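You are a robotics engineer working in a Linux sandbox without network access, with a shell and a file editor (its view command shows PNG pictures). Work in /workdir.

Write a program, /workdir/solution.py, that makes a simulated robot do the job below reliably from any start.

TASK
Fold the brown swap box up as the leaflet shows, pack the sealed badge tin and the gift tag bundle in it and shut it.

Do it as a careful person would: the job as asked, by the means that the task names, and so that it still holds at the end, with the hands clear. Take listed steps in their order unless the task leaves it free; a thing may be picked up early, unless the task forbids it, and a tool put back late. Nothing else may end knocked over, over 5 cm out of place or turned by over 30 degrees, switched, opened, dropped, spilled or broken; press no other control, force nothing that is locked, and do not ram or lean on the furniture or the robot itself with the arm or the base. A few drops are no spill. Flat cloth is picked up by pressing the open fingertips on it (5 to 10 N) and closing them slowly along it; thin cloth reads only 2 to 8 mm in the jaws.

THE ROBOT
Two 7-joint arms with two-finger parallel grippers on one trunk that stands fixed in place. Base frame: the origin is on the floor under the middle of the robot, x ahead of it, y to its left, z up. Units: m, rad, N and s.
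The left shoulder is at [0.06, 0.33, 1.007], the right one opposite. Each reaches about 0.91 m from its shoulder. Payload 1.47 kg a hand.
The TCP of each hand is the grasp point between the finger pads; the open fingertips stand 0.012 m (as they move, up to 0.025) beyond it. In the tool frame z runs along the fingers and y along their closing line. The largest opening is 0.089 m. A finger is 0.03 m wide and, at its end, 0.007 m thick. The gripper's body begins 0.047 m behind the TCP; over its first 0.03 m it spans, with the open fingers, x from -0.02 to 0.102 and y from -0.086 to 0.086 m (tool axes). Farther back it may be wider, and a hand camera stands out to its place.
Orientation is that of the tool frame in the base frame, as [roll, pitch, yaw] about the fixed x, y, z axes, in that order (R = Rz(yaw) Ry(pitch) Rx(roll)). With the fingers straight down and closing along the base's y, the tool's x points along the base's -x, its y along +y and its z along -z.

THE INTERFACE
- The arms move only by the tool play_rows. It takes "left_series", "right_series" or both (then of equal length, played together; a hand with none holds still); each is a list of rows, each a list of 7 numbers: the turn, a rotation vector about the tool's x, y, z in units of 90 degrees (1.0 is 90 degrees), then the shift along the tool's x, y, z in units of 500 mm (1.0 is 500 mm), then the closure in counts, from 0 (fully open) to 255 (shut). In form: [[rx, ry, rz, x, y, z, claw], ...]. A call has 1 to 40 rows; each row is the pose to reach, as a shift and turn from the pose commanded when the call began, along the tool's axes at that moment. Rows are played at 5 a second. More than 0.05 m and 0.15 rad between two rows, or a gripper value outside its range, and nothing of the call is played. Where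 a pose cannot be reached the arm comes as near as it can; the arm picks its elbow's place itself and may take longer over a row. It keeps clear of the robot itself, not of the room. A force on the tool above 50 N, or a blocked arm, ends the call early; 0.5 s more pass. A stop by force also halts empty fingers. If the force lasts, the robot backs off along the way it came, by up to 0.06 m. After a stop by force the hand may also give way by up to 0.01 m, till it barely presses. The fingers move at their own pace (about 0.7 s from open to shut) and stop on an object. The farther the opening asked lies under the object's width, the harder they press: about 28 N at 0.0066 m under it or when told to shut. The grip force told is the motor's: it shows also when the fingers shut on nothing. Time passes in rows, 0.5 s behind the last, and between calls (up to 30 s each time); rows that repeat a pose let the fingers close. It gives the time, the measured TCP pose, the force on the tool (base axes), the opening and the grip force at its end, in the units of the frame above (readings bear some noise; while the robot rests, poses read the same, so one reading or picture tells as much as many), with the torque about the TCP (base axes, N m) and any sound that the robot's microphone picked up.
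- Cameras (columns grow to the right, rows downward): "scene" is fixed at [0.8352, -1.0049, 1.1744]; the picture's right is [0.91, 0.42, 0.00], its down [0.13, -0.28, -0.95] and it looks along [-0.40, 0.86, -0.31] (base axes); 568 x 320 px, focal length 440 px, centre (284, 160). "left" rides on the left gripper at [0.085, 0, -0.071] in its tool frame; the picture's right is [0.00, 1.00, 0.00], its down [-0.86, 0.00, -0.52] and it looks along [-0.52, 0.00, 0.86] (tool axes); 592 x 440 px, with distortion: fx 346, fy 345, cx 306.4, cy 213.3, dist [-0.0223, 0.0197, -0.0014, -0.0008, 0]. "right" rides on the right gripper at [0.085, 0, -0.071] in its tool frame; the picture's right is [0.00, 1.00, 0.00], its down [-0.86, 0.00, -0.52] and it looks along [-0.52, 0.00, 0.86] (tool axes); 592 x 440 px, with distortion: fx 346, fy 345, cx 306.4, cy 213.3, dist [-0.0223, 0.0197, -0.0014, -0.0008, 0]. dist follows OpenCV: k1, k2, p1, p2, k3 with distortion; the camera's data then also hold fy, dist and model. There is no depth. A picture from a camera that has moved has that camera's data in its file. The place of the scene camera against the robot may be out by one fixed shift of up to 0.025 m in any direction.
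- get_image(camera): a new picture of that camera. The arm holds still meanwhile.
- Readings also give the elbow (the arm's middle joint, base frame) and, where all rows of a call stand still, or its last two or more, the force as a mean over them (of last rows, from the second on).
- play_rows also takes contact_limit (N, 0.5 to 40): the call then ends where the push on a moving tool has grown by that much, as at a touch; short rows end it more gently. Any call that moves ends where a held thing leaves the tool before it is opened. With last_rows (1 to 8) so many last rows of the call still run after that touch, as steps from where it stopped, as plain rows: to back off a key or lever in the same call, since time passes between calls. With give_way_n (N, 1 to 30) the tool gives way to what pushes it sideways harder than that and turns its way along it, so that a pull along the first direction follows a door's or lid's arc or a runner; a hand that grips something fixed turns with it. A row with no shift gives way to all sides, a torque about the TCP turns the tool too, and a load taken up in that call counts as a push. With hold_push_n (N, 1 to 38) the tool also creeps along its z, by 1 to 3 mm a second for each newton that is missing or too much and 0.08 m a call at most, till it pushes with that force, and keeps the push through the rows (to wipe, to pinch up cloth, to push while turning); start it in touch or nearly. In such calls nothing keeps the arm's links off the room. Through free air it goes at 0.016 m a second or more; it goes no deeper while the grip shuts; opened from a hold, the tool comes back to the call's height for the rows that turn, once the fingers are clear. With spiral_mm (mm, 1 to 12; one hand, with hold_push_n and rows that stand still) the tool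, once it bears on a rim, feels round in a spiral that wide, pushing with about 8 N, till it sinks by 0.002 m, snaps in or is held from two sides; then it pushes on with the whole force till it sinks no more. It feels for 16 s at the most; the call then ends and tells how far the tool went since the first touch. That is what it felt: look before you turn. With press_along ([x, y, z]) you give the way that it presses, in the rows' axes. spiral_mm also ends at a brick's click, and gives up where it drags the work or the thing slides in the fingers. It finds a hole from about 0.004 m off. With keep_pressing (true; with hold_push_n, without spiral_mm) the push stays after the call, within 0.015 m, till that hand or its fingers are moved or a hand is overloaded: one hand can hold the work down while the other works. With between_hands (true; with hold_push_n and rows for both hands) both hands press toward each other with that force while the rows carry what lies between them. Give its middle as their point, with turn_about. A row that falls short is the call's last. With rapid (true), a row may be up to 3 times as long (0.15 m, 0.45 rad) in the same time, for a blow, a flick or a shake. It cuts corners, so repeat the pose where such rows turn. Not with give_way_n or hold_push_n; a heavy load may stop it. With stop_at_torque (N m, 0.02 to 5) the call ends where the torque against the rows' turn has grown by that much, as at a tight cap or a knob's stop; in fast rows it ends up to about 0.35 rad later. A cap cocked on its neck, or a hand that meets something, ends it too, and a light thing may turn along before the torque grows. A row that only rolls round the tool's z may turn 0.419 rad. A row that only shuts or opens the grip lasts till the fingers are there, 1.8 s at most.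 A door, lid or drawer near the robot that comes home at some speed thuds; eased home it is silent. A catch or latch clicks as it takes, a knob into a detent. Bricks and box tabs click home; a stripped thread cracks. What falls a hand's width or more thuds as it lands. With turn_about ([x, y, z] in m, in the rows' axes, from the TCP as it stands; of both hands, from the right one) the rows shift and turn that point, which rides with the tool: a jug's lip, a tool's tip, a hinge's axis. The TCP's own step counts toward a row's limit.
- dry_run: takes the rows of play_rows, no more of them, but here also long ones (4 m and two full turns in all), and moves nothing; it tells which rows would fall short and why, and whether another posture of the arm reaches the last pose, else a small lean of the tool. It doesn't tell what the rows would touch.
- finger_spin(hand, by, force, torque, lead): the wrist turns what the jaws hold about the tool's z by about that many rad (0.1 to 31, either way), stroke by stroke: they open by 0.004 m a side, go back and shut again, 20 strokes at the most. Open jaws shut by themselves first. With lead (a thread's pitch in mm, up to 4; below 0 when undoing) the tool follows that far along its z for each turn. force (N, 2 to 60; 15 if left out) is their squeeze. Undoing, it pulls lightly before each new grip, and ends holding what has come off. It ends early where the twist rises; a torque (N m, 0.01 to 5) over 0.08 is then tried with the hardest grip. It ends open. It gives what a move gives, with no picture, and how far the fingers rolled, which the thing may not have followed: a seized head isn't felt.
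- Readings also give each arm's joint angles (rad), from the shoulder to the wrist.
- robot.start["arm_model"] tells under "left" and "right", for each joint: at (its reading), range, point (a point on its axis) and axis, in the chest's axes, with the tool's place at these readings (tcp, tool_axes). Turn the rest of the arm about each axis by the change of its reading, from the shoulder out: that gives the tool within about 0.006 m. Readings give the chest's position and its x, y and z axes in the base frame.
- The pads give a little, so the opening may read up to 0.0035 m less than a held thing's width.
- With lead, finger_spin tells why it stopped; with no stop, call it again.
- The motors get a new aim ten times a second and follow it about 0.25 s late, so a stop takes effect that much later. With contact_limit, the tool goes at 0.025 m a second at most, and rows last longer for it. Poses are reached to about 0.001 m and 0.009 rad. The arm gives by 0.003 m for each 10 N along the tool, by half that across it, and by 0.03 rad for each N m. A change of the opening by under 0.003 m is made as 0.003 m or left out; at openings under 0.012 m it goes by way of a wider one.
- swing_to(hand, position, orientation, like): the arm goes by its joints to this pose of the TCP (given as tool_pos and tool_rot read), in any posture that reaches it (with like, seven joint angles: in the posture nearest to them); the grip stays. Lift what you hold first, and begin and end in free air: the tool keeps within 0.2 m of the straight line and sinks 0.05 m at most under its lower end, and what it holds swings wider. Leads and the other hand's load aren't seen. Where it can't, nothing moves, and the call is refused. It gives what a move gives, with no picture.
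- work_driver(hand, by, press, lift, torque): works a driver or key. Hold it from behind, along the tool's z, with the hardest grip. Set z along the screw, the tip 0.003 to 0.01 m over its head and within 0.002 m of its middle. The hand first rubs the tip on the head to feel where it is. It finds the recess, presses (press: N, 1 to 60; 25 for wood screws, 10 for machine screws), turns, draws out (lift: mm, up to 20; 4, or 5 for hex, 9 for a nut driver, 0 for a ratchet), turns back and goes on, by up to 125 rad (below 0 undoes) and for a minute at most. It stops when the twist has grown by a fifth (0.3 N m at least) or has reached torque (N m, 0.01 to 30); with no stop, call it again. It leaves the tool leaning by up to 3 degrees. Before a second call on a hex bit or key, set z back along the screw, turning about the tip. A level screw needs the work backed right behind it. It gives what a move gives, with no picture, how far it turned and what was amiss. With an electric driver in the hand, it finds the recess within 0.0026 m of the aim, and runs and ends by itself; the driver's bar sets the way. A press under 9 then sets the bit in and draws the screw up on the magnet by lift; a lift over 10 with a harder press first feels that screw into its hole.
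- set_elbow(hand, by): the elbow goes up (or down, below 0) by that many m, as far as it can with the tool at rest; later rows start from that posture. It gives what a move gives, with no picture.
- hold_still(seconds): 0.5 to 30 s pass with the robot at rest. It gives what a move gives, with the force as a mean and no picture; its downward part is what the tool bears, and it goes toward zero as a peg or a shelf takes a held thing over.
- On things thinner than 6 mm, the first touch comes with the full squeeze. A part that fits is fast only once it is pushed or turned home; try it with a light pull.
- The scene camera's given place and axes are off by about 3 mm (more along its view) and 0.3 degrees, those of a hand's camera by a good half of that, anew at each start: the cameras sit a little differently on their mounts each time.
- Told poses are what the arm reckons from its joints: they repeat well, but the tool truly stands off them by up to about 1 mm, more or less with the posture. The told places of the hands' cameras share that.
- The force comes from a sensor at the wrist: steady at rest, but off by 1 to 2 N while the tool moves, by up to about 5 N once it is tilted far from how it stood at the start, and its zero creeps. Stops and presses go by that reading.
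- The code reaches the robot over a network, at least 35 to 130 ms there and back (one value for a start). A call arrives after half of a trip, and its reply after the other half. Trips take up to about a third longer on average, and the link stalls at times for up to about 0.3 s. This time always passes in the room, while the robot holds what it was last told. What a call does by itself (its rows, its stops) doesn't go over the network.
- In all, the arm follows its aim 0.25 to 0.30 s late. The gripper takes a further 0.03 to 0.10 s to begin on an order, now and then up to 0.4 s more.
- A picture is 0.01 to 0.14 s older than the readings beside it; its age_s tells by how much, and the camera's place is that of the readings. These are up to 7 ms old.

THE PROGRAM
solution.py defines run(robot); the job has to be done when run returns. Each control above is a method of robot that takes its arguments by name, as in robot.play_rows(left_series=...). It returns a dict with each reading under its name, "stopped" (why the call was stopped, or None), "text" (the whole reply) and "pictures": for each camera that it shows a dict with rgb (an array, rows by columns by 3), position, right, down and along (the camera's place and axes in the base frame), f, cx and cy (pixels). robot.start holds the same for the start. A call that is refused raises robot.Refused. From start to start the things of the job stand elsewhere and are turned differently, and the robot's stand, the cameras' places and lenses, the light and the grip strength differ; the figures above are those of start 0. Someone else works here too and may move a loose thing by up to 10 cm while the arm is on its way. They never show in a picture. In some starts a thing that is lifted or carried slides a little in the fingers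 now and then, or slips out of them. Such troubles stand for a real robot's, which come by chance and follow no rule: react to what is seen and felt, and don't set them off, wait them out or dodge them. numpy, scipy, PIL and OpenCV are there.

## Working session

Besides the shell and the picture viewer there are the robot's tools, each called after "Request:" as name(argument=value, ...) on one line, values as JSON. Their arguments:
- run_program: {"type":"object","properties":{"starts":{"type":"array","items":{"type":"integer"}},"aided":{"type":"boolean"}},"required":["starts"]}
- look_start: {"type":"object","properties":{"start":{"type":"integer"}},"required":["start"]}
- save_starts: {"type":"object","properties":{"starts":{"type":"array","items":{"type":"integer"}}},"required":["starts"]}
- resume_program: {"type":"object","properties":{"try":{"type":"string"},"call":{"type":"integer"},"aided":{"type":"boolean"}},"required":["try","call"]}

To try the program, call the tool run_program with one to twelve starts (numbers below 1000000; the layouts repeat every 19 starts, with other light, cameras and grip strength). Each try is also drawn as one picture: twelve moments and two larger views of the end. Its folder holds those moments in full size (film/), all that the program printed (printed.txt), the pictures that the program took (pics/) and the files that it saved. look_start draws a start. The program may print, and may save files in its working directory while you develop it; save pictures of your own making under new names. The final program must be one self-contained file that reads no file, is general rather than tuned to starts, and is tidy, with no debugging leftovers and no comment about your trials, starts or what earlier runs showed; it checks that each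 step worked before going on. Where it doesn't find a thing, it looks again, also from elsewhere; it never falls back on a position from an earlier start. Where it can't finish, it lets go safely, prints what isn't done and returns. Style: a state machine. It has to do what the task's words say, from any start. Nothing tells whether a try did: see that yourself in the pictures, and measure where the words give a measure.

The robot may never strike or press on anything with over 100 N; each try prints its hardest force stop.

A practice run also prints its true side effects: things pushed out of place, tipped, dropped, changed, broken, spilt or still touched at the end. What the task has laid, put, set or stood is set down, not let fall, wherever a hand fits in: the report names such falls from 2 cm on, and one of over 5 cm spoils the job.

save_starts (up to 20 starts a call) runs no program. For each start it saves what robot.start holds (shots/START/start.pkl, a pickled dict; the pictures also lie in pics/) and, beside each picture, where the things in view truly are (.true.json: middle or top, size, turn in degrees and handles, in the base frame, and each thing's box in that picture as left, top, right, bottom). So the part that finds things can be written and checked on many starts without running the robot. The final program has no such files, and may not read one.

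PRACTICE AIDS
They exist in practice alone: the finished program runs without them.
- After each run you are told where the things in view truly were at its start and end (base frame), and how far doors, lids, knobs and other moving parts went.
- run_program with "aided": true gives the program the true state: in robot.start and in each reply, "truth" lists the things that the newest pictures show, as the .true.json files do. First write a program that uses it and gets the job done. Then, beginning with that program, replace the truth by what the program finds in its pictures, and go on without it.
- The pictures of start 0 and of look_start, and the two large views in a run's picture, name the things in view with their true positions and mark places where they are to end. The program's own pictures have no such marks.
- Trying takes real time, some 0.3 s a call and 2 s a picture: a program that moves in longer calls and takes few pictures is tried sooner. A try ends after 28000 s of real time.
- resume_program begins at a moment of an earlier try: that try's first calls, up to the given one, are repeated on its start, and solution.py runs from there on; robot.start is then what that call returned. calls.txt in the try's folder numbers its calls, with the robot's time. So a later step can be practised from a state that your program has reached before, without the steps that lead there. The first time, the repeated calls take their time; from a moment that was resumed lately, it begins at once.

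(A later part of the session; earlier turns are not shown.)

```bash
cd /workdir/dev/src; cat p8*.py; cat ../debug.py
```

```text
# ---------------------------------------------------------------- the job

Step = namedtuple("Step", "name plan work creases done")


def steps():
    """The leaflet's steps, then the packing and the shutting. done tells from the box whether a step holds."""
    def side(s):
        name = sided("side", s)
        return Step(f"fold the {'right' if s > 0 else 'left'} side up", partial(side_plan, s=s), partial(fold_side, s=s),
                    {name: span(0, 96)}, lambda box: box[name] > 50)

    def ears(end, name):
        names = [sided(name, s) for s in SIDES]
        return Step(f"fold the {name}s in", partial(ears_plan, end=end), partial(fold_ears, end=end),
                    {n: span(0, 90, 10) for n in names}, lambda box: all(box[n] > 60 for n in names))

    def wing(s):
        name = sided("wing", s)
        return Step(f"fold the {'right' if s > 0 else 'left'} wing", partial(wing_plan, s=s), partial(fold_wing, s=s),
                    {name: span(0, 102)}, lambda box: box[name] > 78)

    return [
        side(-1), side(1), ears(FRONT, "front ear"), ears(BACK, "back ear"),
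        Step("raise the front wall", front_plan, lift_front, {"front": span(0, 66), "inner": span(0, 66)},
             lambda box: box["front"] > 25),
        Step("roll the inner wall in", lock_plan, lock_front, {"front": span(24, 90), "inner": span(10, 94)},
             lambda box: box["front"] > 80 and box["inner"] > 80),
        Step("press the tabs home", lambda hands, box: seat_plan(hands[FRONT]), seat_front, {}, None),
        Step("raise the back wall", back_plan, raise_back, {"back": span(0, 60, 4), "lid": span(0, 40, 4)},
             lambda box: box["back"] > 24),
        wing(-1), wing(1),
        Step("fold the flap", flap_plan, fold_flap, {"flap": span(0, 90)}, lambda box: box["flap"] > 30),
        Step("pack the tags", None, "tags", {}, None),
        Step("pack the tin", None, "tin", {}, None),
        Step("shut the lid", shut_plan, shut_lid, {"back": span(28, 88), "lid": span(2, 92)},
             lambda box: box["back"] + box["lid"] > 172),
    ]


class State(enum.Enum):
    SURVEY = enum.auto()
    ARRANGE = enum.auto()
    WORK = enum.auto()
    INSPECT = enum.auto()
    RECOVER = enum.auto()
    FINISH = enum.auto()
    END = enum.auto()


class Job(Bench):
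    """Each state is a method that returns the next state."""

    MOST_TROUBLES = 5

    def __init__(self, robot):
        super().__init__(robot)
        self.todo = steps()
        self.hands, self.heading, self.slot_side = {}, 0, 1
        self.troubles = self.moves = 0
        self.before, self.finished = None, False
        self.carrying = None
        self.packed = set()
        self.shunned = []

    def run(self):
        state = State.SURVEY
        while state is not State.END:
            try:
                state = getattr(self, state.name.lower())()
            except Trouble as trouble:
                self.troubles += 1
                if isinstance(trouble, OutOfReach) and state is State.WORK:
                    self.shunned.append(self.box)
                print(f"Trying to {self.todo[0].name if self.todo else 'finish'}: {trouble}")
                state = State.RECOVER

    def overview(self):
        views = []
        for hand in HANDS:
            side = np.sign(SHOULDER[hand][1])
            self.parked.add(other(hand))
            self.fly(hand, camera_at(np.array([330, side * 360, 1310]), np.array([630, side * 220, 735]), -X))
            views.append(self.rig.view(hand))
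        self.parked.clear()
        return views

    def spot_things(self, views, kinds):
        for kind in kinds:
            self.things[kind] = spot_thing(self.eyes, views, kind) or self.things.get(kind)
        self.things = {kind: thing for kind, thing in self.things.items() if thing}

    def survey(self):
        views = self.overview()
        box = self.eyes.search(views, Box(0.55, -0.1), 0.45, np.arange(0, 360, 5))
        self.box, match, _ = self.eyes.fit(views, box, POSE_SLACK)
        if match < 0.5:
            self.box = None
            raise Trouble("the blank is not to be seen")
        self.spot_things(views, KINDS)
        self.planner = Planner(Room(self.eyes, views, self.box, self.things.values()))
        for hand in HANDS:
            views += [self.picture(hand, self.middle(), aside, distance=410, tilt=22) for aside in (-50, 50)]
        self.box, match, _ = self.eyes.fit(views, self.box, POSE_SLACK, calibrate=True)
        self.spot_things(views, KINDS)
        self.planner = Planner(Room(self.eyes, views, self.box, self.things.values()))
        self.heading = 0 if cosd(self.box["yaw"]) > 0 else 180
        self.hands = dict(zip((BACK, FRONT), HANDS[::-1] if self.heading else HANDS))
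        return State.ARRANGE

    def loose(self):
        return [thing for kind, thing in self.things.items() if kind not in self.packed]

    def support(self):
        """The points of the box that have to lie over the table."""
        names = ["floor"] + [n for n in ("side-", "side+", "front", "inner") if self.box[n] < 25]
        return np.vstack([CORNERS[name] for name in names]) * [1, 1, 0]

    def arrange(self):
        """Make room for the next step: put the things aside and slide the box to where the arms work well."""
        step = self.todo[0]
        if step.plan is None or self.moves >= 4:
            return State.WORK
        plans = [s.plan(self.hands, self.box) for s in self.todo if s.plan]
        goal = self.planner.place(self.box, plans, self.support(), self.loose(), self.heading, self.shunned)
        swept = np.vstack([box.cloud() for box in between(self.box, goal or self.box)])
        for thing in self.loose():
            bother = (self.planner.choose(plans[0], goal or self.box, thing.balls)[0]
                      - self.planner.choose(plans[0], goal or self.box)[0])
            if thing.gap(swept) < 0.02 or bother > 2:
                self.moves += 1
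                self.put_aside(thing.kind, swept)
                return State.INSPECT
        if not goal:
            return State.WORK
        self.moves += 1
        (self.slide if max(self.box["side-"], self.box["side+"]) > 50 else self.drag)(goal)
        return State.INSPECT

    def drag(self, goal):
        """Slide the blank with both hands pressing on it, far enough apart to turn it."""
        options = []
        for hand in HANDS:
            rated = [(self.planner.choose(way, BASE)[0], way) for way in drag_ways(hand, self.box, goal)]
            options.append([(cost, way, arm_balls(hand, way.legs["slide"][::4])[..., :3])
                            for cost, way in sorted(rated, key=lambda r: r[0])[:50]])

        def cost(pair):
            (cost_a, a, balls_a), (cost_b, b, balls_b) = pair
            return (cost_a + cost_b + excess(-norm(a.spot - b.spot), -260, 35)
                    + excess(-arms_gap(balls_a, balls_b).min(), -0.06, 0.008))

        pair = min(itertools.product(*options), key=cost)
        if cost(pair) > 100:
            raise Trouble("the hands cannot both reach the blank")
        rig, paths = self.rig, {way.hand: way.legs["slide"] for _, way, _ in pair}
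        for hand, path in paths.items():
            self.fly(hand, path[0])
            self.busy.add(hand)
            rig.go(hand, shifted(path[0], 8 * Z))
            rig.go(hand, shifted(path[0], -12 * Z), step=3, contact_limit=4)
            paths[hand] = [pose._replace(p=pose.p + rig.aim[hand].p - path[0].p) for pose in path[:1] * 4 + path]
        rig.play(paths, step=12, spin=5, hold_push_n=7)
        self.box = goal
        for hand in HANDS:
            self.let_up(hand)

    def slide(self, goal):
        way = self.choose(slide_ways(self.box, goal), BASE)
        self.grip_wall(way.grip)
        self.rig.go(way.hand, *way.legs["slide"], step=15, spin=5)
        self.box = goal
        self.release_wall(way.hand)

    def work(self):
        step = self.todo[0]
        self.before = {name: self.box[name] for name in HINGES}
        if step.plan:
            loose = np.vstack([np.zeros((0, 4))] + [thing.balls for thing in self.loose()])
            step.work(self, self.choose(step.plan(self.hands, self.box), self.box, loose, 200))
        else:
            self.pack(step.work)
        self.finished = True
        return State.INSPECT

    def inspect(self):
        """Look at the box with both hands off it, and go on to the next step if this one holds."""
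        step = self.todo[0]
        views = [self.picture(hand, self.middle()) for hand in sorted(HANDS, key=lambda h: h in self.parked)]
        self.measure(views, *((step.creases, [self.before]) if self.before else ({},)))
        self.spot_things(views, KINDS)
        finished, self.finished, self.before = self.finished, False, None
        if step.plan is None:
            held = self.is_packed(step.work)
        else:
            held = step.done(self.box) if step.done else finished
        if held:
            self.todo.pop(0)
            self.troubles, self.moves, self.shunned = 0, 0, []
        elif finished and step.plan:
            self.troubles += 1
            print(f"The try to {step.name} did not hold.")
        if not self.todo or self.troubles > self.MOST_TROUBLES:
            return State.FINISH
        return State.ARRANGE

    def recover(self):
        if self.troubles > self.MOST_TROUBLES + 3:
            return State.FINISH
        if self.carrying:
            self.set_down(self.carrying)
        for hand in sorted(HANDS, key=lambda h: h in self.busy):
            with contextlib.suppress(Trouble):
                self.withdraw(hand)
        if self.troubles > self.MOST_TROUBLES or not self.todo:
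            return State.FINISH
        return State.INSPECT if self.hands else State.SURVEY

    def finish(self):
        for hand in HANDS:
            with contextlib.suppress(Trouble):
                self.park(hand)
        if self.todo:
            print("Not done: " + "; ".join(step.name for step in self.todo) + ".")
        else:
            print("The box is folded, packed and shut.")
        return State.END

    # the tin and the tags

    def is_packed(self, kind):
        thing = self.things.get(kind)
        inside = thing and (np.abs(self.box.to_box(thing.balls[:, :3])[:, :2]) + thing.balls[:, 3:] * 1000
                            < (72, 68)).all()
        (self.packed.add if inside else self.packed.discard)(kind)
        return inside

    def locate(self, kind):
        """Where a thing lies now; if it is not where it was, it is looked for all over the table."""
        if kind not in self.things:
            self.spot_things(self.overview(), [kind])
        for hand, x, y in (("left", 0.5, 0.3), ("right", 0.5, -0.3), ("left", 0.75, 0.1), ("right", 0.75, -0.2),
                           ("right", 0.55, -0.6), ("left", 0.55, 0.55)):
            if kind not in self.things:
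                self.spot_things([self.picture(hand, np.array([x, y, TABLE_Z]), distance=500, tilt=35)], [kind])
        if kind not in self.things:
            raise Trouble(f"the {kind} cannot be seen")
        return self.things[kind]

    def around(self, kind):
        return np.vstack([box_balls(self.box)] + [t.balls for k, t in self.things.items() if k != kind])

    def best_transfer(self, kind, goals, penalties, tilts, obstacles):
        """The cheapest grasp that suits both the thing and one of its goals: cost, way, the thing's frame, goal."""
        thing = self.locate(kind)
        starts = [thing._replace(yaw=thing.yaw + a) for a in range(0, 360, 180 if kind == "tags" else 15)]
        options = []
        for hand, tilt in itertools.product(HANDS, tilts):
            way = grasp_way(hand, kind, tilt)
            pick = self.planner.cost(way, *frames(starts), self.around(kind))
            put = self.planner.cost(way, *frames(goals), obstacles) + penalties - way.bias
            options.append((pick.min() + put.min(), way, starts[pick.argmin()], goals[put.argmin()]))
        return min(options, key=lambda option: option[0])

    def put_aside(self, kind, keep_clear):
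        """Set a thing down on bare table, away from the box but handy for packing."""
        thing, room = self.locate(kind), self.planner.room
        spots = np.mgrid[0.26:0.76:0.025, -0.6:0.6:0.025, TABLE_Z:TABLE_Z + 0.001:1].reshape(3, -1).T
        spots = spots[(room.on_table(spots) > 0.07) & (room.clearance(spots + 0.02 * Z) > 0.075)]
        taken = np.vstack([keep_clear[::9]] + [t.balls[:, :3] for k, t in self.things.items() if k != kind])
        gap = norm((spots[:, None] - taken)[..., :2]).min(1)
        reach = np.min([norm((spots - SHOULDER[hand])[:, :2]) for hand in HANDS], 0)
        penalty = (excess(-gap, -0.14, 0.025) + excess(-gap, -0.08, 0.005) + excess(reach, 0.58, 0.03)
                   + 8 * norm(spots - thing.origin) + 4 * norm(spots - self.box.origin))
        best = np.argsort(penalty)[:40]
        if not len(best):
            raise Trouble("there is no bare place on the table")
        yaws = np.arange(0, 360, 30)
        goals = [Thing(kind, spots[i], yaw) for i in best for yaw in yaws]
        self.transfer(*self.best_transfer(kind, goals, np.repeat(penalty[best], len(yaws)), (0, -15, 15, 30, 45, 58), ()))

    def pack(self, kind):
        if not self.packed:
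            self.slot_side = 1 if self.box.to_box(self.locate("tags").origin - self.locate("tin").origin
                                                  + self.box.origin)[0] > 0 else -1
        option = self.best_transfer(kind, slots(kind, self.box, self.slot_side), 0, (0, -12, 12), ())
        if option[0] > 12 and self.moves < 2:
            self.moves += 1
            self.put_aside(kind, self.box.cloud())
        else:
            self.transfer(*option)

    def sight(self, hand, thing, floor_z):
        """The thing as the hand's camera shows it now, turned as near as can be to how it was thought to lie."""
        seen = spot_thing(self.eyes, [self.rig.view(hand)], thing.kind, floor_z)
        twist = seen and (wrap(2 * (seen.yaw - thing.yaw)) / 2 if thing.kind == "tags" else 0)
        return seen and seen._replace(yaw=thing.yaw + twist)

    def transfer(self, cost, way, thing, goal):
        rig, hand, kind, width = self.rig, way.hand, thing.kind, KINDS[thing.kind].width
        if cost > 80:
            raise Trouble(f"the {kind} cannot be reached")
        self.fly(hand, in_base(thing, way.legs["over"][0]))
        rig.go(hand, in_base(thing, way.legs["over"][0]))
        seen = self.sight(hand, thing, thing.origin[2])
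        if not seen:
            del self.things[kind]
            raise Trouble(f"the {kind} is gone from its place")
        self.things[kind] = seen
        if norm(seen.origin - thing.origin) > 0.02 or abs(seen.yaw - thing.yaw) > 15:
            return
        above = in_base(seen, shifted(way.legs["down"][0], 22 * Z))
        rig.go(hand, above)
        if rig.go(hand, in_base(seen, way.legs["down"][0]), step=5, contact_limit=6) and (
                above.p[2] - rig.aim[hand].p[2] < 0.016):
            raise Trouble(f"the fingers landed on something beside the {kind}")
        if abs(rig.grip(hand, width - 7) - (width - 1.5)) > 3.5:
            raise Trouble(f"the fingers missed the {kind}")
        self.carrying = hand
        path = self.choose(carry_ways(way, seen, goal, self.box, self.planner.room), BASE, limit=np.inf)
        rig.go(hand, *[pose._replace(width=width - 7) for pose in path.legs["carry"]], step=20, spin=6, carrying=True)
        held = self.sight(hand, goal, path.heights[-1])
        if held and norm((held.origin - goal.origin)[:2]) < 0.04:
            p, R, w = rig.aim[hand]
            twist = turn(Z, goal.yaw - held.yaw)
            rig.go(hand, Pose(goal.origin * [1, 1, 0] + held.origin * Z + twist @ (p - held.origin), twist @ R, w),
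                   carrying=True)
        if rig.pose(hand).width < width - 5.5:
            raise Trouble(f"the {kind} slipped out")
        rig.go(hand, shifted(rig.aim[hand], (goal.origin[2] + 0.018 - path.heights[-1]) * 1000 * Z), step=12, carrying=True)
        self.things[kind] = goal
        self.set_down(hand)

    def set_down(self, hand):
        """Lower what the hand carries until it rests, then let go."""
        rig, self.carrying = self.rig, None
        if rig.pose(hand).width > rig.aim[hand].width + 2:
            rig.go(hand, shifted(rig.aim[hand], (TABLE_Z + 0.008 - rig.aim[hand].p[2]) * 1000 * Z), step=3, contact_limit=4)
            rig.grip(hand, rig.pose(hand).width + 14)
        self.let_up(hand)


def frames(things):
    return np.array([t.origin for t in things]), turn(Z, [t.yaw for t in things])


def run(robot):
    Job(robot).run()


# ================= DEBUG (never part of the final program)
import json, pickle, time, os, traceback
RESUME = None; STEPS = None; ONCE = False
#CONFIG
NAME={'left side':'side-','right side':'side+','left front ear':'front ear-','right front ear':'front ear+','left back ear':'back ear-','right back ear':'back ear+','front wall':'front','wall top':'rim','inner wall':'inner','back wall':'back','lid':'lid','left lid wing':'wing-','right lid wing':'wing+','lid flap':'flap'}
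SH={'side-':'S-','side+':'S+','front ear-':'FE-','front ear+':'FE+','back ear-':'BE-','back ear+':'BE+','front':'FW','rim':'WT','inner':'IW','back':'BW','lid':'LID','wing-':'W-','wing+':'W+','flap':'FL'}
class D: calls=0; pics=0; T={}; shown={}; traced={}; job=None; clock=0; match=0
def truebox():
    T=D.T
    if 'brown swap box' not in T: return None
    b=T['brown swap box']; c=np.array(b['centre']); a=np.radians(b['yaw'])
    loc={'left side':(-76.5,0),'right side':(76.5,0),'front wall':(0,-76.5),'back wall':(0,76.5)}
    A=[(0,0)];B=[c[:2]]
    for n,l in loc.items():
        if 'brown swap box '+n in D.now: A.append(l);B.append(T['brown swap box '+n]['pivot'][:2])
    A=np.array(A)/1000;B=np.array(B); ma=A.mean(0);mb=B.mean(0)
    if len(A)>=4:
        a0=A-ma;b0=B-mb; a2=np.arctan2((a0[:,0]*b0[:,1]-a0[:,1]*b0[:,0]).sum(),(a0*b0).sum()); a+=0.5*((a2-a+np.pi)%(2*np.pi)-np.pi)
    o=mb-turn(Z,np.degrees(a))[:2,:2]@ma
    return Box(o[0],o[1],np.degrees(a),**{v:T['brown swap box '+k]['now'] for k,v in NAME.items() if 'brown swap box '+k in T})
def changed():
    tb=truebox()
    if tb is None: return ''
    o=[]
    for n in SH:
        if abs(tb[n]-D.shown.get(n,0))>2.5: o.append(f'{SH[n]}={tb[n]:.0f}'); D.shown[n]=tb[n]
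    if D.job.box is not None:
        e=tb.to_box(D.job.box.origin); y=wrap(D.job.box['yaw']-tb['yaw'])
        if norm(e[:2])>2 or abs(y)>1.5: o.append(f'off({e[0]:.0f},{e[1]:.0f},{y:.0f})')
    return ' '.join(o)
def log(*a):
    with open('log.txt','a') as f: print(f'[{D.calls}]',*a,file=f)
    if os.environ.get('MOCK'): _print(f'[{D.calls}]',*a,flush=True)
_print=print
def print(*a,**k):
    if 'file' in k: return _print(*a,**k)
    with open('log.txt','a') as f: _print(*a,file=f)
    _print(*[str(x)[:110] for x in a],flush=True)
def trace(control,k,r):
    tb=truebox() or D.job.box
    if tb is None or control=='get_image': return
    hands=[h for h in HANDS if h+'_series' in k or k.get('hand')==h]; o=[]
    for h in HANDS:
        if h in hands or h in D.job.busy:
            R=Rotation.from_euler('xyz',r[h+'_tool_rot']).as_matrix(); w=r[h+'_width']*1000; p=np.array(r[h+'_tool_pos'])+R[:,2]*tip_length(min(w,OPEN))
            o.append(f"{h[0].upper() if h in hands else h[0]}{np.round(tb.to_box(p)).astype(int).tolist()} w{w:.0f} F{np.round(np.array(r[h+'_wrist_force'])@tb.axes).astype(int).tolist()}".replace(', ',','))
    opt=' '.join(f'{a[:7]}={b}' for a,b in k.items() if a in('hold_push_n','contact_limit','keep_pressing'))
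    now={n:round(tb[n]) for n in SH}; ch=' '.join(f'{SH[n]}={v}' for n,v in now.items() if abs(v-D.traced.get(n,0))>1); D.traced.update({n:v for n,v in now.items() if abs(v-D.traced.get(n,0))>1})
    pos=(round(tb['x']*1000),round(tb['y']*1000),round(tb['yaw']))
    if np.abs(np.array(pos)-D.traced.get('pos',0)).max()>1: D.traced['pos']=pos; ch+=f' @{pos}'
    with open('trace.txt','a') as f: _print(D.calls,control[:4],opt,*o,ch,(r.get('stopped') or '')[:40],file=f)
def patch(cls,name):
    def deco(f):
        old=getattr(cls,name); setattr(cls,name,lambda self,*a,**k: f(old,self,*a,**k))
    return deco
@patch(Rig,'call')
def _(old,self,control,**k):
    r=old(self,control,**k); D.calls+=1; D.clock=r.get('clock',D.clock)
    if r.get('truth'): D.now={t['name']:t for t in r['truth']}; D.T.update(D.now)
    trace(control,k,r)
    for l in r['text'].splitlines():
        if 'heard' in l or 'out of reach' in l: log('   *',l[:160])
    if r.get('stopped') and 'as much as' not in r['stopped']: log('   !!',r['stopped'][:140])
    return r
@patch(Rig,'view')
def _(old,self,hand):
    v=old(self,hand); D.pics+=1; v.index=D.pics; v.call=D.calls; v.arm=arm_balls(other(hand),[self.pose(other(hand))])[0].tolist(); return v
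@patch(Eyes,'fit')
def _(old,self,*a,**k):
    r=old(self,*a,**k); D.match=r[1]; D.sd=r[2]; return r
@patch(Eyes,'agreement')
def _(old,self,*a,**k):
    r=old(self,*a,**k)
    if r<0.93: log(f'   agreement {r:.2f}')
    return r
@patch(Bench,'measure')
def _(old,self,views,creases,guesses=()):
    prior=self.box; t=time.process_time()
    try: old(self,views,creases,guesses)
    finally:
        tb=truebox(); b=self.box
        with open('measures.jsonl','a') as f: f.write(json.dumps({'call':D.calls,'views':[(v.index,v.hand,v.call) for v in views],'prior':prior.state,'guesses':list(guesses),'arms':[v.arm for v in views],'creases':{k:[float(x) for x in v] for k,v in creases.items()},'fixed':list(self.fixed),'truth':tb and tb.state,'got':b.state,'error':{h:e.tolist() for h,e in self.eyes.error.items()}},default=float)+'\n')
        if tb:
            e=tb.to_box(b.origin)
            log(f"  see {'+'.join(v.hand[0]+str(v.index) for v in views)} m={D.match:.2f} err({e[0]:.1f},{e[1]:.1f},{wrap(b['yaw']-tb['yaw']):.1f})",*[f'{SH[n]} {b[n]:.0f}/{tb[n]:.0f}' for n in SH if n in creases or abs(b[n]-tb[n])>7])
        else: log(f"  see {'+'.join(v.hand[0]+str(v.index) for v in views)} m={D.match:.2f} ({b['x']:.3f},{b['y']:.3f},{b['yaw']:.0f})",*[f'{SH[n]} {b[n]:.0f}' for n in creases])
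def force(self,h): return np.round(self.rig.force(h)@self.box.axes).astype(int).tolist()
@patch(Bench,'follow')
def _(old,self,way,name,*a,**k):
    r=old(self,way,name,*a,**k); c=changed(); f=force(self,way.hand)
    if c or norm(np.array(f))>8: log('   ',way.hand[0],name,f,c)
    return r
@patch(Bench,'lift_edge')
def _(old,self,way,*a):
    r=old(self,way,*a); log('    edge',changed()); return r
@patch(Bench,'pinch')
def _(old,self,hand,*a):
    try: old(self,hand,*a)
    finally: log(f'    pinch {self.rig.pose(hand).width:.1f}',changed())
def flat(p): return [p] if isinstance(p,Way) else [w for q in p for w in flat(q)]
def explain(pl,plan,frame,obs=()):
    c,ch=pl.choose(plan,frame,obs); o=[]
    for i,w in enumerate(flat(ch)):
        t=pl.strains(w,frame.origin[None],frame.axes[None],obs); t={k:round(float(v[0])) for k,v in t.items() if v[0]>1.5}
        if t: o.append(f"{i}{w.hand[0]}:{list(w.legs)[min(1,len(w.legs)-1)]}"+str(t).replace("'",''))
    return c,' '.join(o)
@patch(Bench,'choose')
def _(old,self,plan,frame,obstacles=(),limit=60):
    r=old(self,plan,frame,obstacles,np.inf); c,why=explain(self.planner,r,frame,obstacles)
    if c>5: log(f'    cost {c:.0f}',why)
    if c>limit: raise Trouble('there is no room for this move')
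    return r
def things_err(self):
    o=[]
    for k,n in (('tags','gift tag bundle'),('tin','sealed badge tin')):
        if k in self.things and n in D.T:
            t=self.things[k]; e=(t.origin-D.T[n]['centre'])*1000
            if norm(e[:2])>4 or D.T[n]['tilt']>5: o.append(f"{k} err({e[0]:.0f},{e[1]:.0f}) tilt {D.T[n]['tilt']}")
        elif k not in self.things: o.append(k+' unknown')
    return o
for _n in ('drag','slide'):
    @patch(Job,_n)
    def _(old,self,goal,n=_n):
        b=self.box; log(f"  {n} ({b['x']:.3f},{b['y']:.3f},{b['yaw']:.0f}) -> ({goal['x']:.3f},{goal['y']:.3f},{goal['yaw']:.0f})"); old(self,goal)
@patch(Job,'transfer')
def _(old,self,cost,way,thing,goal):
    log(f'  transfer {thing.kind} {way.hand} tilt {way.tilt} cost {cost:.1f} {np.round(thing.origin[:2],3)} {thing.yaw:.0f} -> {np.round(goal.origin[:2],3)} {goal.yaw:.0f}')
    old(self,cost,way,thing,goal); log('    done',*things_err(self))
@patch(Rig,'press')
def _(old,self,hand,force,*a,**k):
    p=self.aim[hand].p; old(self,hand,force,*a,**k)
    if k.get('keep_pressing'):
        c=changed(); dz=(self.aim[hand].p-p)[2]*1000
        if abs(dz)>4 or '=' in c: log(f'    press {force} dz {dz:.1f} Fz {self.force(hand)[2]:.0f}',c)
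KEEP=('hands','heading','slot_side','troubles','moves','before','finished','carrying','packed','busy','parked','fixed')
def dump(self,state):
    if self.box is None or not self.hands: return
    if not os.path.exists('room.pkl'): pickle.dump({k:(v.astype(np.float16) if v.ndim==3 else v) for k,v in self.planner.room.__dict__.items()},open('room.pkl','wb'))
    d={k:getattr(self,k) for k in KEEP if hasattr(self,k)}
    d.update(state=state,todo=len(self.todo),box=self.box.state,things={k:tuple(t) for k,t in self.things.items()},error=self.eyes.error,aim={h:tuple(p) for h,p in self.rig.aim.items()},T=D.T,shown=D.shown,pics=D.pics,clicks=self.rig.clicks)
    pickle.dump(d,open(f'job_{D.calls}.pkl','wb'))
for _n in ('survey','arrange','work','inspect','recover','finish'):
    @patch(Job,_n)
    def _(old,self,n=_n):
        if n in ('arrange','inspect'): dump(self,n)
        if n=='work': log(f'== {self.todo[0].name}  t={D.clock:.0f}',*things_err(self))
        if n in ('recover','finish'): log('==',n,changed())
        if n=='arrange' and (ONCE and self.troubles or STEPS and len(self.todo)<=D.first-STEPS) or n=='recover' and ONCE: log('stop',changed()); return State.END
        t=time.process_time(); r=old(self)
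        if n=='survey':
            b=self.box; tb=truebox(); log(f"survey m={D.match:.2f} ({b['x']:.3f},{b['y']:.3f},{b['yaw']:.0f})",tb and np.round(tb.to_box(b.origin)[:2],1),*things_err(self))
        if n=='finish' and truebox(): tb=truebox(); log('final',*[f'{SH[n]}={tb[n]:.0f}' for n in SH],f't={D.clock:.0f}')
        return r
#EXPERIMENT
def run(robot):
    job=D.job=Job(robot); D.now={t['name']:t for t in robot.start.get('truth') or []}; D.T.update(D.now)
    D.first=len(job.todo)
    if not RESUME: return job.run()
    folder,call=RESUME; d=pickle.load(open(f'/workdir/runs/{folder}/job_{call}.pkl','rb')); D.calls=call
    room=Room.__new__(Room); room.__dict__.update({k:(v.astype(float) if v.ndim==3 else v) for k,v in pickle.load(open(f'/workdir/runs/{folder}/room.pkl','rb')).items()})
    job.planner=Planner(room); job.todo=job.todo[-d['todo']:]; job.box=Box(**d['box']); job.things={k:Thing(*t) for k,t in d['things'].items()}
    job.eyes.error=d['error']; job.rig.aim={h:Pose(*p) for h,p in d['aim'].items()}; job.rig.clicks=d['clicks']; D.T={**d['T'],**D.T}; D.shown=d['shown']; D.pics=d['pics']
    for k in KEEP:
        if k in d: setattr(job,k,d[k])
    D.first=len(job.todo); job.troubles=0
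    json.dump({'pics':D.pics},open('first.json','w'))
    if 'experiment' in globals(): return experiment(job)
    job.survey=lambda: State[d['state'].upper()]
    job.run()
```

```bash
cd /workdir/dev/src; cat p2*.py p3*.py
```

```text
# ---------------------------------------------------------------- pictures

class View:
    """One picture of a hand camera, straightened and sorted by colour."""

    def __init__(self, hand, picture):
        self.hand = hand
        self.eye = np.array(picture["position"], float)
        self.axes = np.column_stack([picture[k] for k in ("right", "down", "along")])
        self.focal = np.array([picture["f"], picture.get("fy", picture["f"])], float)
        self.centre = np.array([picture["cx"], picture["cy"]], float)
        K = np.array([[self.focal[0], 0, self.centre[0]], [0, self.focal[1], self.centre[1]], [0, 0, 1]])
        dist = np.array(picture.get("dist", [0] * 5), float)
        rgb = cv2.undistort(np.asarray(picture["rgb"], np.float32), K, dist)
        self.shape = rgb.shape[:2]
        self.log = np.log(cv2.GaussianBlur(rgb, (0, 0), 0.7) + 4)
        light, red, yellow = self.log[..., 1], -np.diff(self.log)[..., 0], -np.diff(self.log)[..., 1]
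        white = (light > np.percentile(light, 98) - 0.5) & (yellow < 0.36) & (red < 0.48) & (red > 0.1)
        if white.sum() < 500:
            raise Trouble("the picture shows no table")
        light, red, yellow = (c - np.median(c[white]) for c in (light, red, yellow))
        self.light = light
        self.blue = (red < -0.3) & (yellow < -0.25) & (light > -2.2)
        self.red = (red - yellow > 0.4) & (red > 0.45) & (light > -1.5)
        rusty = np.clip((red - 0.3 * yellow - 0.145) / 0.06, 0, 1)
        self.card = np.clip(yellow / 0.26, 0, 1) * (1 - rusty)
        self.rusty = (rusty > 0.5) & (yellow > 0.13) & ~self.red
        self.pale = (yellow < 0.12) & (np.abs(red) < 0.25) & (light > -0.75)
        dark = (light < -0.75) & (yellow < 0.15) | (light < -1.7)
        self.hidden = grown(shrunk(dark, 1), 4) | grown(self.blue | self.red, 3)

    def hide(self, chain):
        """Disregard what lies behind a chain of balls: the other arm."""
        chain = np.linspace(chain[:-1], chain[1:], 6).reshape(-1, 4)
        pixels, depth = self.project(chain[:, :3], np.zeros(6))
        mask = self.hidden.astype(np.uint8)
        for at, far, radius in zip(pixels, depth, chain[:, 3]):
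            if far > 0.06:
                cv2.circle(mask, tuple(at.astype(int).tolist()), int((radius + 0.006) / far * self.focal[0]), 1, -1)
        self.hidden = mask > 0

    def project(self, points, error):
        """Pixels and depths of points, given the error of the camera's mount (mm and degrees)."""
        local = ((points - self.eye) @ self.axes - error[:3] / 1000) @ turn(error[3:], 1.0)
        depth = local[..., 2]
        return local[..., :2] / np.maximum(depth, 0.02)[..., None] * self.focal + self.centre, depth

    def on_plane(self, pixels, error, z):
        """The points at height z that these pixels show."""
        rays = np.c_[(pixels - self.centre) / self.focal, np.ones(len(pixels))] @ turn(error[3:], 1.0).T @ self.axes.T
        eye = self.eye + self.axes @ error[:3] / 1000
        return eye + rays * (z - eye[2]) / np.minimum(rays[:, 2:], -1e-3)

    def sample(self, image, pixels, outside=0.0):
        order = 0 if image.dtype == bool else 1
        return ndimage.map_coordinates(image, [pixels[..., 1], pixels[..., 0]], order=order, cval=outside)


def disc(radius):
    return cv2.getStructuringElement(cv2.MORPH_ELLIPSE, (2 * radius + 1,) * 2)


def grown(mask, radius):
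    return cv2.dilate(mask.astype(np.uint8), disc(radius)) > 0


def shrunk(mask, radius):
    return cv2.erode(mask.astype(np.uint8), disc(radius)) > 0


def paint(shape, panels):
    """The silhouette of panels, each given by the pixels of its two faces' corners."""
    mask = np.zeros(shape, np.uint8)
    for corners in panels:
        low, high = np.split(np.round(np.clip(corners, -1e4, 1e4) * 16).astype(np.int32), 2)
        rims = np.stack([low, np.roll(low, 1, 0), np.roll(high, 1, 0), high], 1)
        for polygon in (low, high, *rims):
            cv2.fillPoly(mask, [polygon], 1, shift=4)
    return mask


class Eyes:
    """Finds the box in pictures by fitting its silhouette."""

    BLUR_SHIFT = 0.2

    def __init__(self):
        self.error = {hand: np.zeros(6) for hand in HANDS}

    def pixels(self, view, points):
        return view.project(points, self.error[view.hand])[0]

    def seen(self, view, image, points, outside=0.0):
        return view.sample(image, self.pixels(view, points), outside)

    def silhouette(self, view, box, scale=1.0):
        shape = tuple(round(n * scale) for n in view.shape)
        return paint(shape, [(self.pixels(view, box.to_base(c)) + 0.5) * scale - 0.5 for c in box.folded(CORNERS)])

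    def search(self, views, box, reach, yaws):
        """The best place for the box, folded as it is, within reach of where it was thought to be."""
        cell, half = 0.004, 85
        n = round(reach / cell)
        steps = np.arange(-n - half, n + half + 1) * cell
        plane = box.origin + steps[None, :, None] * X + steps[:, None, None] * Y
        evidence = [self.seen(v, np.where(v.hidden, 0, 2 * v.card - 1), plane).astype(np.float32) for v in views]
        best = (-np.inf,)
        for yaw in yaws:
            score = 0
            panels = [box.but({"yaw": yaw}).to_base(c) for c in box.folded(CORNERS)]
            for view, image in zip(views, evidence):
                rays = [(c - view.eye) / np.maximum(view.eye[2] - c[:, 2:], 0.05) for c in panels]
                cast = [view.eye + r * (view.eye[2] - box["z"]) - box.origin for r in rays]
                shape = paint((2 * half + 1,) * 2, [c[:, :2] / cell + half for c in cast]) > 0
                score = score + cv2.matchTemplate(image, (2 * shape - grown(shape, 3)).astype(np.float32), cv2.TM_CCORR)
            _, value, _, (i, j) = cv2.minMaxLoc(score)
            best = max(best, (value, box["x"] + (i - n) * cell, box["y"] + (j - n) * cell, yaw))
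        return box.but(dict(zip(("x", "y", "yaw"), best[1:])))

    def scan(self, views, box, name, angles):
        """The angle of one crease at which the silhouette covers the card best."""
        small = [cv2.resize(np.where(v.hidden, 0, 2 * v.card - 1), None, fx=0.5, fy=0.5, interpolation=cv2.INTER_AREA)
                 for v in views]
        scores = [sum((self.silhouette(v, box.but({name: a}), 0.5) * e).sum() for v, e in zip(views, small))
                  - 0.3 * abs(a - box[name]) for a in angles]
        return box.but({name: float(angles[np.argmax(scores)])})

    def agreement(self, view, box):
        """The share of the box's silhouette, near its outline, where the picture shows card."""
        shape = self.silhouette(view, box) > 0
        band = shrunk(shape, 6) & ~shrunk(shape, 40) & ~view.hidden
        return (view.card[band] > 0.4).mean() if band.sum() > 2000 else 1.0

    def edges(self, view, box, reach):
        """Silhouette points that show: their index, outward normal, and how far out the card's edge lies."""
        at = self.pixels(view, box.cloud())
        normal = unit(self.pixels(view, box.cloud(EDGE_AHEAD)) - at)[:, ::-1] * [1, -1]
        fine = self.silhouette(view, box, 3) > 0
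        index, at, normal = np.tile(np.arange(len(at)), 2), np.vstack([at, at]), np.vstack([normal, -normal])
        keep = np.ones(len(at), bool)
        for out, wanted in ((-1.5, True), (0.7, False), (2, False), (4, False)):
            keep &= view.sample(fine, (at + normal * out) * 3 + 1) == wanted
        for out in (-3, 0, 3):
            keep &= ~view.sample(view.hidden, at + normal * out, True)
        index, at, normal = index[keep], at[keep], normal[keep]
        steps = np.arange(-reach - 2, reach + 2.1, 0.5)
        line = at[:, None] + normal[:, None] * steps[:, None]
        profile = view.sample(view.card, line)
        drop = -ndimage.gaussian_filter1d(profile, 2.0, axis=1, order=1, mode="nearest") * 6
        drop[view.sample(view.hidden, line, True)] = 0
        peak = 3 + np.argmax((drop * (1 - 0.4 * np.abs(steps) / reach))[:, 3:-3], axis=1)
        a, b, c = (drop[np.arange(len(at)), peak + k] for k in (-1, 0, 1))
        offset = steps[peak] + np.clip(0.25 * (a - c) / np.minimum(a - 2 * b + c, -1e-6), -0.5, 0.5) - self.BLUR_SHIFT
        return index, normal, np.where(b > 0.35, offset, np.nan)

    def fit(self, views, box, slack, calibrate=False):
        """Refine the quantities named in slack, each expected within its slack of its value.

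        Returns the box, the share of its outline that matches, and each quantity's uncertainty.
        """
        names = list(slack)
        hands = HANDS if calibrate else ()
        sigma = np.array([slack[n] for n in names] + [2, 2, 3, 0.25, 0.25, 0.25] * len(hands), float)
        prior = np.concatenate([[box[n] for n in names], *[np.zeros(6) for _ in hands]])
        value = np.concatenate([prior[:len(names)], *[self.error[h] for h in hands]])

        def unpack(values):
            errors = dict(zip(hands, values[len(names):].reshape(-1, 6)))
            return box.but(dict(zip(names, values))), {**self.error, **errors}

        def outline(values, found):
            guess, errors = unpack(values)
            cloud = guess.cloud()
            return np.concatenate([dot(v.project(cloud[i], errors[v.hand])[0], normal)
                                   for v, (i, normal, _) in zip(views, found)])

        for reach in (16, 12, 8, 5, 3, 3):
            guess, self.error = unpack(value)
            found = [self.edges(v, guess, reach) for v in views]
            miss = np.concatenate([f[2] for f in found])
            here = outline(value, found)
            J = np.column_stack([(outline(value + d, found) - here) * 100 for d in np.diag(sigma / 100)])
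            step = np.zeros(len(value))
            for _ in range(6):
                left = np.nan_to_num(miss - J @ step, nan=1e3)
                weight = 0.4 / (1 + (left / (reach / 3)) ** 2) ** 2
                H = J.T @ (J * weight[:, None]) + np.eye(len(value))
                step = np.linalg.solve(H, J.T @ (weight * np.nan_to_num(miss)) + (prior - value) / sigma)
            value = value + step * sigma
        guess, self.error = unpack(value)
        match = (np.abs(left) < 1.5).sum() / max(len(left), 60)
        return guess, match, dict(zip(names, sigma * np.sqrt(np.diag(np.linalg.inv(H)))))


# ---------------------------------------------------------------- the table and what stands on it

Kind = namedtuple("Kind", "colour colour_height width length height")
KINDS = {"tags": Kind("red", 16, 48, 80, 17), "tin": Kind("blue", 13, 54, 54, 17)}


class Thing(namedtuple("Thing", "kind origin yaw")):
    """The tin or the tags. Its frame stands under its middle, with x across its width."""

    @property
    def axes(self):
        return turn(Z, self.yaw)

    @property
    def balls(self):
        spec = KINDS[self.kind]
        half = self.axes[:, 1] * (spec.length - spec.width) / 2000
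        return np.c_[self.origin + np.outer([-1, 0, 1], half) + 0.004 * Z, np.full(3, spec.width / 2000 + 0.003)]

    def gap(self, points):
        """How far the nearest of these points is from it, seen from above."""
        return (norm((points[..., None, :] - self.balls[:, :3])[..., :2]) - self.balls[:, 3]).min((-1, -2))


def spot_thing(eyes, views, kind, floor_z=TABLE_Z):
    """The tin or the tags, known by colour and size; None if no picture shows the whole of it."""
    spec, cell = KINDS[kind], 0.001
    top = floor_z + spec.colour_height / 1000
    sightings = []
    for view in views:
        mask = getattr(view, spec.colour)
        blobs, _ = ndimage.label(grown(mask, 1))
        found = []
        for label, region in enumerate(ndimage.find_objects(blobs), 1):
            rows, columns = np.nonzero(mask[region] & (blobs[region] == label))
            if len(rows) >= 20:
                pixels = np.c_[columns + region[1].start, rows + region[0].start]
                found.append(view.on_plane(pixels, eyes.error[view.hand], top)[:, :2] / cell)
        # The band round the tags cuts their colour in two, so pairs of patches are tried as well.
        for patches in [*itertools.combinations(found, 1), *itertools.combinations(found, 2)]:
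            if norm(patches[0][0] - patches[-1][0]) > 2 * spec.length:
                continue
            points = np.vstack(patches).astype(np.float32)
            middle, sides, angle = cv2.minAreaRect(points)
            origin = np.array([middle[0] * cell, middle[1] * cell, floor_z])
            distance = norm(origin - view.eye)
            misfit = abs(min(sides) - spec.width) + abs(max(sides) - spec.length)
            covered = len(points) * (distance / view.focal[0] / cell) ** 2 / (spec.width * spec.length)
            if misfit < 20 and covered > 0.25 and distance < 1.1:
                yaw = angle + (90 if sides[0] > sides[1] else 0)
                sightings.append((misfit + 40 * distance, Thing(kind, origin, yaw)))
    if not sightings:
        return None
    support = [sum(norm(a.origin - b.origin) < 0.02 for _, b in sightings) for _, a in sightings]
    return min(zip(support, sightings), key=lambda s: s[1][0] - 10 * s[0])[1][1]


class Room:
    """Where the table is bare, and how far any point is from what stands on it."""

    CELL = 0.008
    CORNER = np.array([0.1, -1.0, TABLE_Z])
    SIZE = (130, 210, 50)

    def __init__(self, eyes, views, box, things):
        cells = self.CORNER + np.indices((*self.SIZE[:2], 1))[:, :, :, 0].transpose(1, 2, 0) * self.CELL
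        table = floor = np.zeros(self.SIZE[:2], bool)
        ahead = cells[..., 0] > 0.2
        clear = []
        for view in views:
            bare, wood = self.bare_pixels(eyes, view, box)
            table = table | eyes.seen(view, bare, cells) & ahead
            floor = floor | eyes.seen(view, wood, cells)
            clear.append(bare | wood)
        for thing in things:
            table |= norm((cells - thing.origin)[..., :2]) < KINDS[thing.kind].length / 2000 + 0.015
        hull = cv2.convexHull(np.argwhere(table)[:, ::-1].astype(np.int32))
        self.table = cv2.fillConvexPoly(np.zeros(table.shape, np.uint8), hull, 1) > 0
        standing = ~table & ~grown(floor, 1) & ahead & (self.table | (cells[..., 0] > 0.5))
        standing = grown(shrunk(standing, 1), 1)
        column = cells[standing][:, None] + Z * self.CELL * np.arange(self.SIZE[2])[:, None]
        empty = np.any([eyes.seen(view, mask, column) for view, mask in zip(views, clear)], axis=0)
        layers = np.zeros(table.shape)
        layers[standing] = (np.cumsum(empty, axis=1) < 2).sum(1)
        layers = ndimage.grey_closing(layers, footprint=disc(5))
        solid = np.arange(self.SIZE[2]) < layers[..., None]
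        self.height = layers * self.CELL
        self.distance = (ndimage.distance_transform_edt(~solid) - ndimage.distance_transform_edt(solid)) * self.CELL
        self.inset = (ndimage.distance_transform_edt(self.table) - ndimage.distance_transform_edt(~self.table)) * self.CELL

    @staticmethod
    def bare_pixels(eyes, view, box):
        """The even table top that joins on to the blank, with the blank; and the wooden floor."""
        slope = np.hypot(*np.gradient(view.light))
        even = view.pale & (slope < max(0.018, 3.5 * np.median(slope[view.pale])))
        blank = grown(eyes.silhouette(view, box), 2) & ~view.hidden
        parts, _ = ndimage.label(shrunk(even, 5))
        contact = np.bincount(parts[grown(blank, 12)], minlength=1)
        joined = np.isin(parts, np.nonzero(contact[1:] > 0.15 * contact[1:].sum())[0] + 1)
        return grown(joined, 7) | blank, grown(shrunk(grown(view.rusty, 1), 6), 6)

    def lookup(self, field, points):
        index = ((points - self.CORNER) / self.CELL)[..., :field.ndim]
        return ndimage.map_coordinates(field, np.moveaxis(index, -1, 0), order=1, mode="nearest")

    def clearance(self, points):
        return self.lookup(self.distance, points) + np.maximum(0, points[..., 2] - TABLE_Z - self.SIZE[2] * self.CELL)

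    def on_table(self, points):
        """How far inside the table's edge points lie."""
        return self.lookup(self.inset, points)
```

```bash
cd /workdir/runs; grep -v "^\[[0-9]*\]     [lr] " 069_start16/log.txt | tail -42 | cut -c1-200
```

```text
[133] == fold the right side up  t=275
[141]   see r25 m=1.00 err(-0.5,0.4,-0.2)
[153]     edge S+=26 off(4,-2,-1)
[157]   see r26 m=0.99 err(0.2,0.5,0.1)
[174]   see l27+r28 m=0.93 err(-0.1,-0.7,0.0) S+ 73/72
[174]   slide (0.498,-0.304,223) -> (0.450,-0.275,180)
[181]     pinch 2.9 
[191]   see r30+l31 m=0.95 err(0.9,-0.7,0.1)
[191] == fold the front ears in  t=390
[200]   see l33 m=0.98 err(1.4,-0.8,-0.1)
[223]   see l34+r35 m=0.93 err(1.0,-0.8,0.1) FE- 73/72 FE+ 71/74
[223] == fold the back ears in  t=457
[232]   see r37 m=0.98 err(1.1,0.4,0.3)
[255]   see l38+r39 m=0.90 err(0.7,-0.9,0.2) BE- 78/77 BE+ 88/79
[255]   slide (0.450,-0.276,180) -> (0.420,-0.275,180)
[262]     pinch 2.9 
[272]   see r41+l42 m=0.99 err(1.2,-0.0,0.1) BE+ 87/79
[272] == raise the front wall  t=553
[281]   see l44 m=0.99 err(1.4,-1.1,0.2) BE+ 87/79
Trying to raise the front wall: the finger slid off the card's edge
[291] == recover off(3,-2,-0)
[304]   see l45+r46 m=0.98 err(1.3,-0.4,-0.1) BE+ 86/79 FW 1/0 IW -2/-0
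[304] == raise the front wall  t=610
[312]   see l48 m=0.99 err(1.1,-1.0,0.0) BE+ 86/79
Trying to raise the front wall: the finger slid off the card's edge
[322] == recover off(3,-1,-0)
[335]   see l49+r50 m=0.98 err(1.2,-0.1,0.1) FW 1/0 IW -3/-0
[335] == raise the front wall  t=663 tin err(-6,-3) tilt 0
[343]   see l52 m=0.99 err(1.3,-0.8,0.2)
Trying to raise the front wall: the finger slid off the card's edge
[353] == recover off(3,-1,-0)
[366]   see l53+r54 m=0.97 err(1.6,-0.5,-0.2) FW 1/0 IW -3/-0
[366] == raise the front wall  t=718 tin err(-5,-2) tilt 0
[374]   see l56 m=0.99 err(1.4,-1.1,0.1)
[386]     edge IW=32 off(4,-5,-0)
[390]   see l57 m=1.00 err(1.2,-1.3,0.3)
[396]     pinch 2.9 
[397]    * left hand out of reach, approached as far as the arm can: row 12 (row 12: the arm is stretched; short by 0.007 m and 0.017 rad)
Trying to raise the front wall: left hand out of reach, approached as far as the arm can: row 12 (row 12: the arm is stretched; short by 0.007 m and 0.017 rad)
[397] == recover FE-=87 FE+=87 FW=84 WT=1 IW=22
[399]    * left hand out of reach, approached as far as the arm can: row 1 (row 1: the arm is stretched; short by 0.023 m and 0.0 rad)
[400]    * left hand out of reach, approached as far as the arm can: row 1 (row 1: the arm is stretched; short by 0.009 m and 0.0 rad)
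```

```bash
cd /workdir/runs; awk '$1>=277 && $1<=292' 069_start16/trace.txt | cut -c1-170; echo; awk '$1>=372 && $1<=402' 069_start16/trace.txt | cut -c1-170; echo ======; grep -v "^\[[0-9]*\]     [lr] " 069_start6/log.txt | tail -22 | cut -c1-160
```

```text
277 play  R[1,30,12] w0 F[0,-1,-1]  
278 play contact=3 R[2,30,6] w0 F[0,0,0]  stopped in row 6 (right hand): the force
279 play hold_pu=36 keep_pr=True R[2,30,4] w0 F[9,-2,33]  
280 swin  L[106,-63,261] w89 F[0,-2,-2] r[2,30,4] w0 F[9,-3,36]  @(421, -275, -180) 
282 swin  L[20,-167,129] w89 F[0,-1,0] r[2,30,4] w0 F[9,-2,35]  
283 play  L[20,-166,119] w60 F[0,0,0] r[2,30,4] w0 F[8,-2,35]  
284 play  L[2,-146,9] w60 F[0,-1,0] r[2,30,4] w0 F[8,-2,34]  
285 play contact=5 L[2,-144,0] w60 F[1,-1,4] r[1,30,4] w0 F[7,-2,34]  
286 play hold_pu=4 L[3,-144,0] w60 F[1,-1,4] r[2,30,4] w0 F[7,-2,34]  
287 play  L[3,-141,-1] w61 F[1,-4,4] r[1,30,4] w0 F[7,-2,34]  
288 play hold_pu=18 L[1,-139,-2] w64 F[5,-16,10] r[2,30,4] w0 F[8,-3,37]  
289 play hold_pu=18 L[1,-139,-2] w65 F[6,-19,12] r[2,30,4] w0 F[7,-3,36]  
290 play hold_pu=18 L[5,-120,17] w60 F[0,-1,0] r[2,30,4] w0 F[6,-3,36]  
291 play  L[4,-148,25] w60 F[0,-1,-1] r[2,30,4] w0 F[6,-3,36]  
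292 play  L[5,-148,31] w82 F[0,-1,0] r[2,30,4] w0 F[6,-3,36]  

372 play hold_pu=36 keep_pr=True R[1,30,4] w0 F[9,-2,33]  
373 swin  L[101,-65,261] w89 F[0,-2,-2] r[1,30,4] w0 F[10,-3,35]  
375 swin  L[18,-169,128] w89 F[0,-1,0] r[1,30,4] w0 F[9,-2,35]  @(423, -287, -178) 
376 play  L[18,-168,120] w60 F[0,-1,0] r[1,30,4] w0 F[9,-3,35]  
377 play  L[1,-145,11] w60 F[0,-1,0] r[1,30,5] w0 F[8,-3,34]  
378 play contact=5 L[1,-145,3] w60 F[0,0,0] r[1,30,5] w0 F[8,-2,34]  stopped in row 7 (left hand): the force 
379 play hold_pu=4 L[1,-144,3] w60 F[1,-2,5] r[1,30,5] w0 F[7,-2,34]  
380 play  L[0,-140,3] w61 F[1,-4,5] r[1,30,5] w0 F[7,-2,34]  
381 play hold_pu=18 L[0,-135,2] w64 F[3,-15,11] r[1,30,4] w0 F[7,-1,36]  
382 play hold_pu=18 L[0,-135,2] w64 F[4,-18,12] r[1,30,4] w0 F[7,-1,35]  
383 play hold_pu=18 L[0,-132,18] w63 F[-1,-16,3] r[1,30,4] w0 F[6,3,34] WT=10 IW=10 @(425, -290, -178) 
384 play hold_pu=18 L[0,-122,34] w63 F[0,-14,8] r[1,30,4] w0 F[6,3,34] WT=13 IW=35 
385 play hold_pu=18 L[0,-106,42] w62 F[-1,-5,5] r[1,30,4] w0 F[6,3,37] WT=6 IW=70 
386 play  L[5,-151,42] w60 F[0,-1,0] r[1,30,4] w0 F[6,3,37] WT=1 IW=32 
387 play  L[15,-166,120] w60 F[0,-1,0] r[1,30,4] w0 F[6,3,37]  
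388 swin  L[97,-66,255] w60 F[0,-2,-2] r[1,30,4] w0 F[6,2,37]  
389 play  L[102,-69,262] w89 F[0,-2,-2] r[1,30,4] w0 F[6,2,37]  
391 swin  L[15,-188,129] w89 F[0,-1,-1] r[1,30,4] w0 F[5,2,37]  
392 play  L[15,-182,119] w30 F[-1,-1,-1] r[1,30,4] w0 F[5,2,37]  
393 play  L[2,-165,34] w30 F[-1,-1,-1] r[1,30,4] w0 F[5,2,37]  
394 play  L[2,-124,30] w30 F[-1,-2,-2] r[1,30,4] w0 F[5,2,37] FW=7 WT=6 IW=48 
395 play  L[2,-134,26] w3 F[-2,1,-1] r[1,30,4] w0 F[5,2,37] FW=9 
396 play  L[2,-134,26] w3 F[-2,1,-1] r[1,30,4] w0 F[5,2,37]  
397 play  L[1,-77,69] w3 F[-1,-3,-3] r[1,30,4] w0 F[4,1,36] FE-=87 FE+=87 FW=84 WT=1 IW=22 
398 play  L[1,-75,70] w25 F[0,-2,1] r[1,30,4] w0 F[4,1,37] FE-=79 FE+=79 FW=69 WT=3 IW=37 
399 play  L[2,-76,73] w25 F[1,-1,1] r[1,30,4] w0 F[4,1,37]  
400 play  L[3,-78,89] w25 F[1,0,0] r[1,30,4] w0 F[4,1,36] FE-=72 FE+=75 FW=40 WT=1 IW=32 
401 play  L[28,-121,119] w25 F[1,0,0] r[1,30,4] w0 F[4,1,35]  
402 play  R[3,50,36] w0 F[0,-1,-1]  @(422, -292, -177) 
======
[116]     edge S+=27 off(15,-2,3)
[120]   see l19 m=0.94 err(0.9,-0.2,-0.2)
[137]   see l20+r21 m=0.96 err(0.6,0.3,0.1) S+ 72/71
[137] == fold the front ears in  t=270
[145]   see l23 m=0.93 err(0.7,-0.1,0.0)
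[168]   see l24+r25 m=0.91 err(0.4,0.6,-0.4) FE- 72/74 FE+ 79/75
[168] == fold the back ears in  t=331
[177]   see r27 m=0.98 err(1.9,1.9,0.3)
[200]   see l28+r29 m=0.90 err(0.8,0.2,-0.4) BE- 76/75 BE+ 90/78
[200] == raise the front wall  t=397
[208]   see l31 m=0.95 err(0.5,0.0,-0.3) BE+ 90/78
Trying to raise the front wall: the finger slid off the card's edge
[220] == recover IW=34 off(3,-3,-1)
[233]   see l32+r33 m=0.92 err(1.3,1.8,0.2) BE+ 90/78 FW 4/0 IW 24/34
[233] == raise the front wall  t=455
[241]   see l35 m=0.96 err(1.5,1.1,0.3) BE+ 91/78
[247]     pinch 2.7 off(3,1,-0)
[248]    * left hand out of reach, approached as far as the arm can: row 12 (row 12: the arm is stretched; short by 0.004 m and 0.017 rad)
Trying to raise the front wall: left hand out of reach, approached as far as the arm can: row 12 (row 12: the arm is stretched; short by 0.004 m and 0.017 rad)
[248] == recover FE-=88 FE+=88 FW=87 WT=0 IW=20 off(3,1,-0)
[250]    * left hand out of reach, approached as far as the arm can: row 1 (row 1: the arm is stretched; short by 0.016 m and 0.0 rad)
[251]    * left hand out of reach, approached as far as the arm can: row 2 (row 2: the arm is stretched; short by 0.025 m and 0.0 rad)
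```

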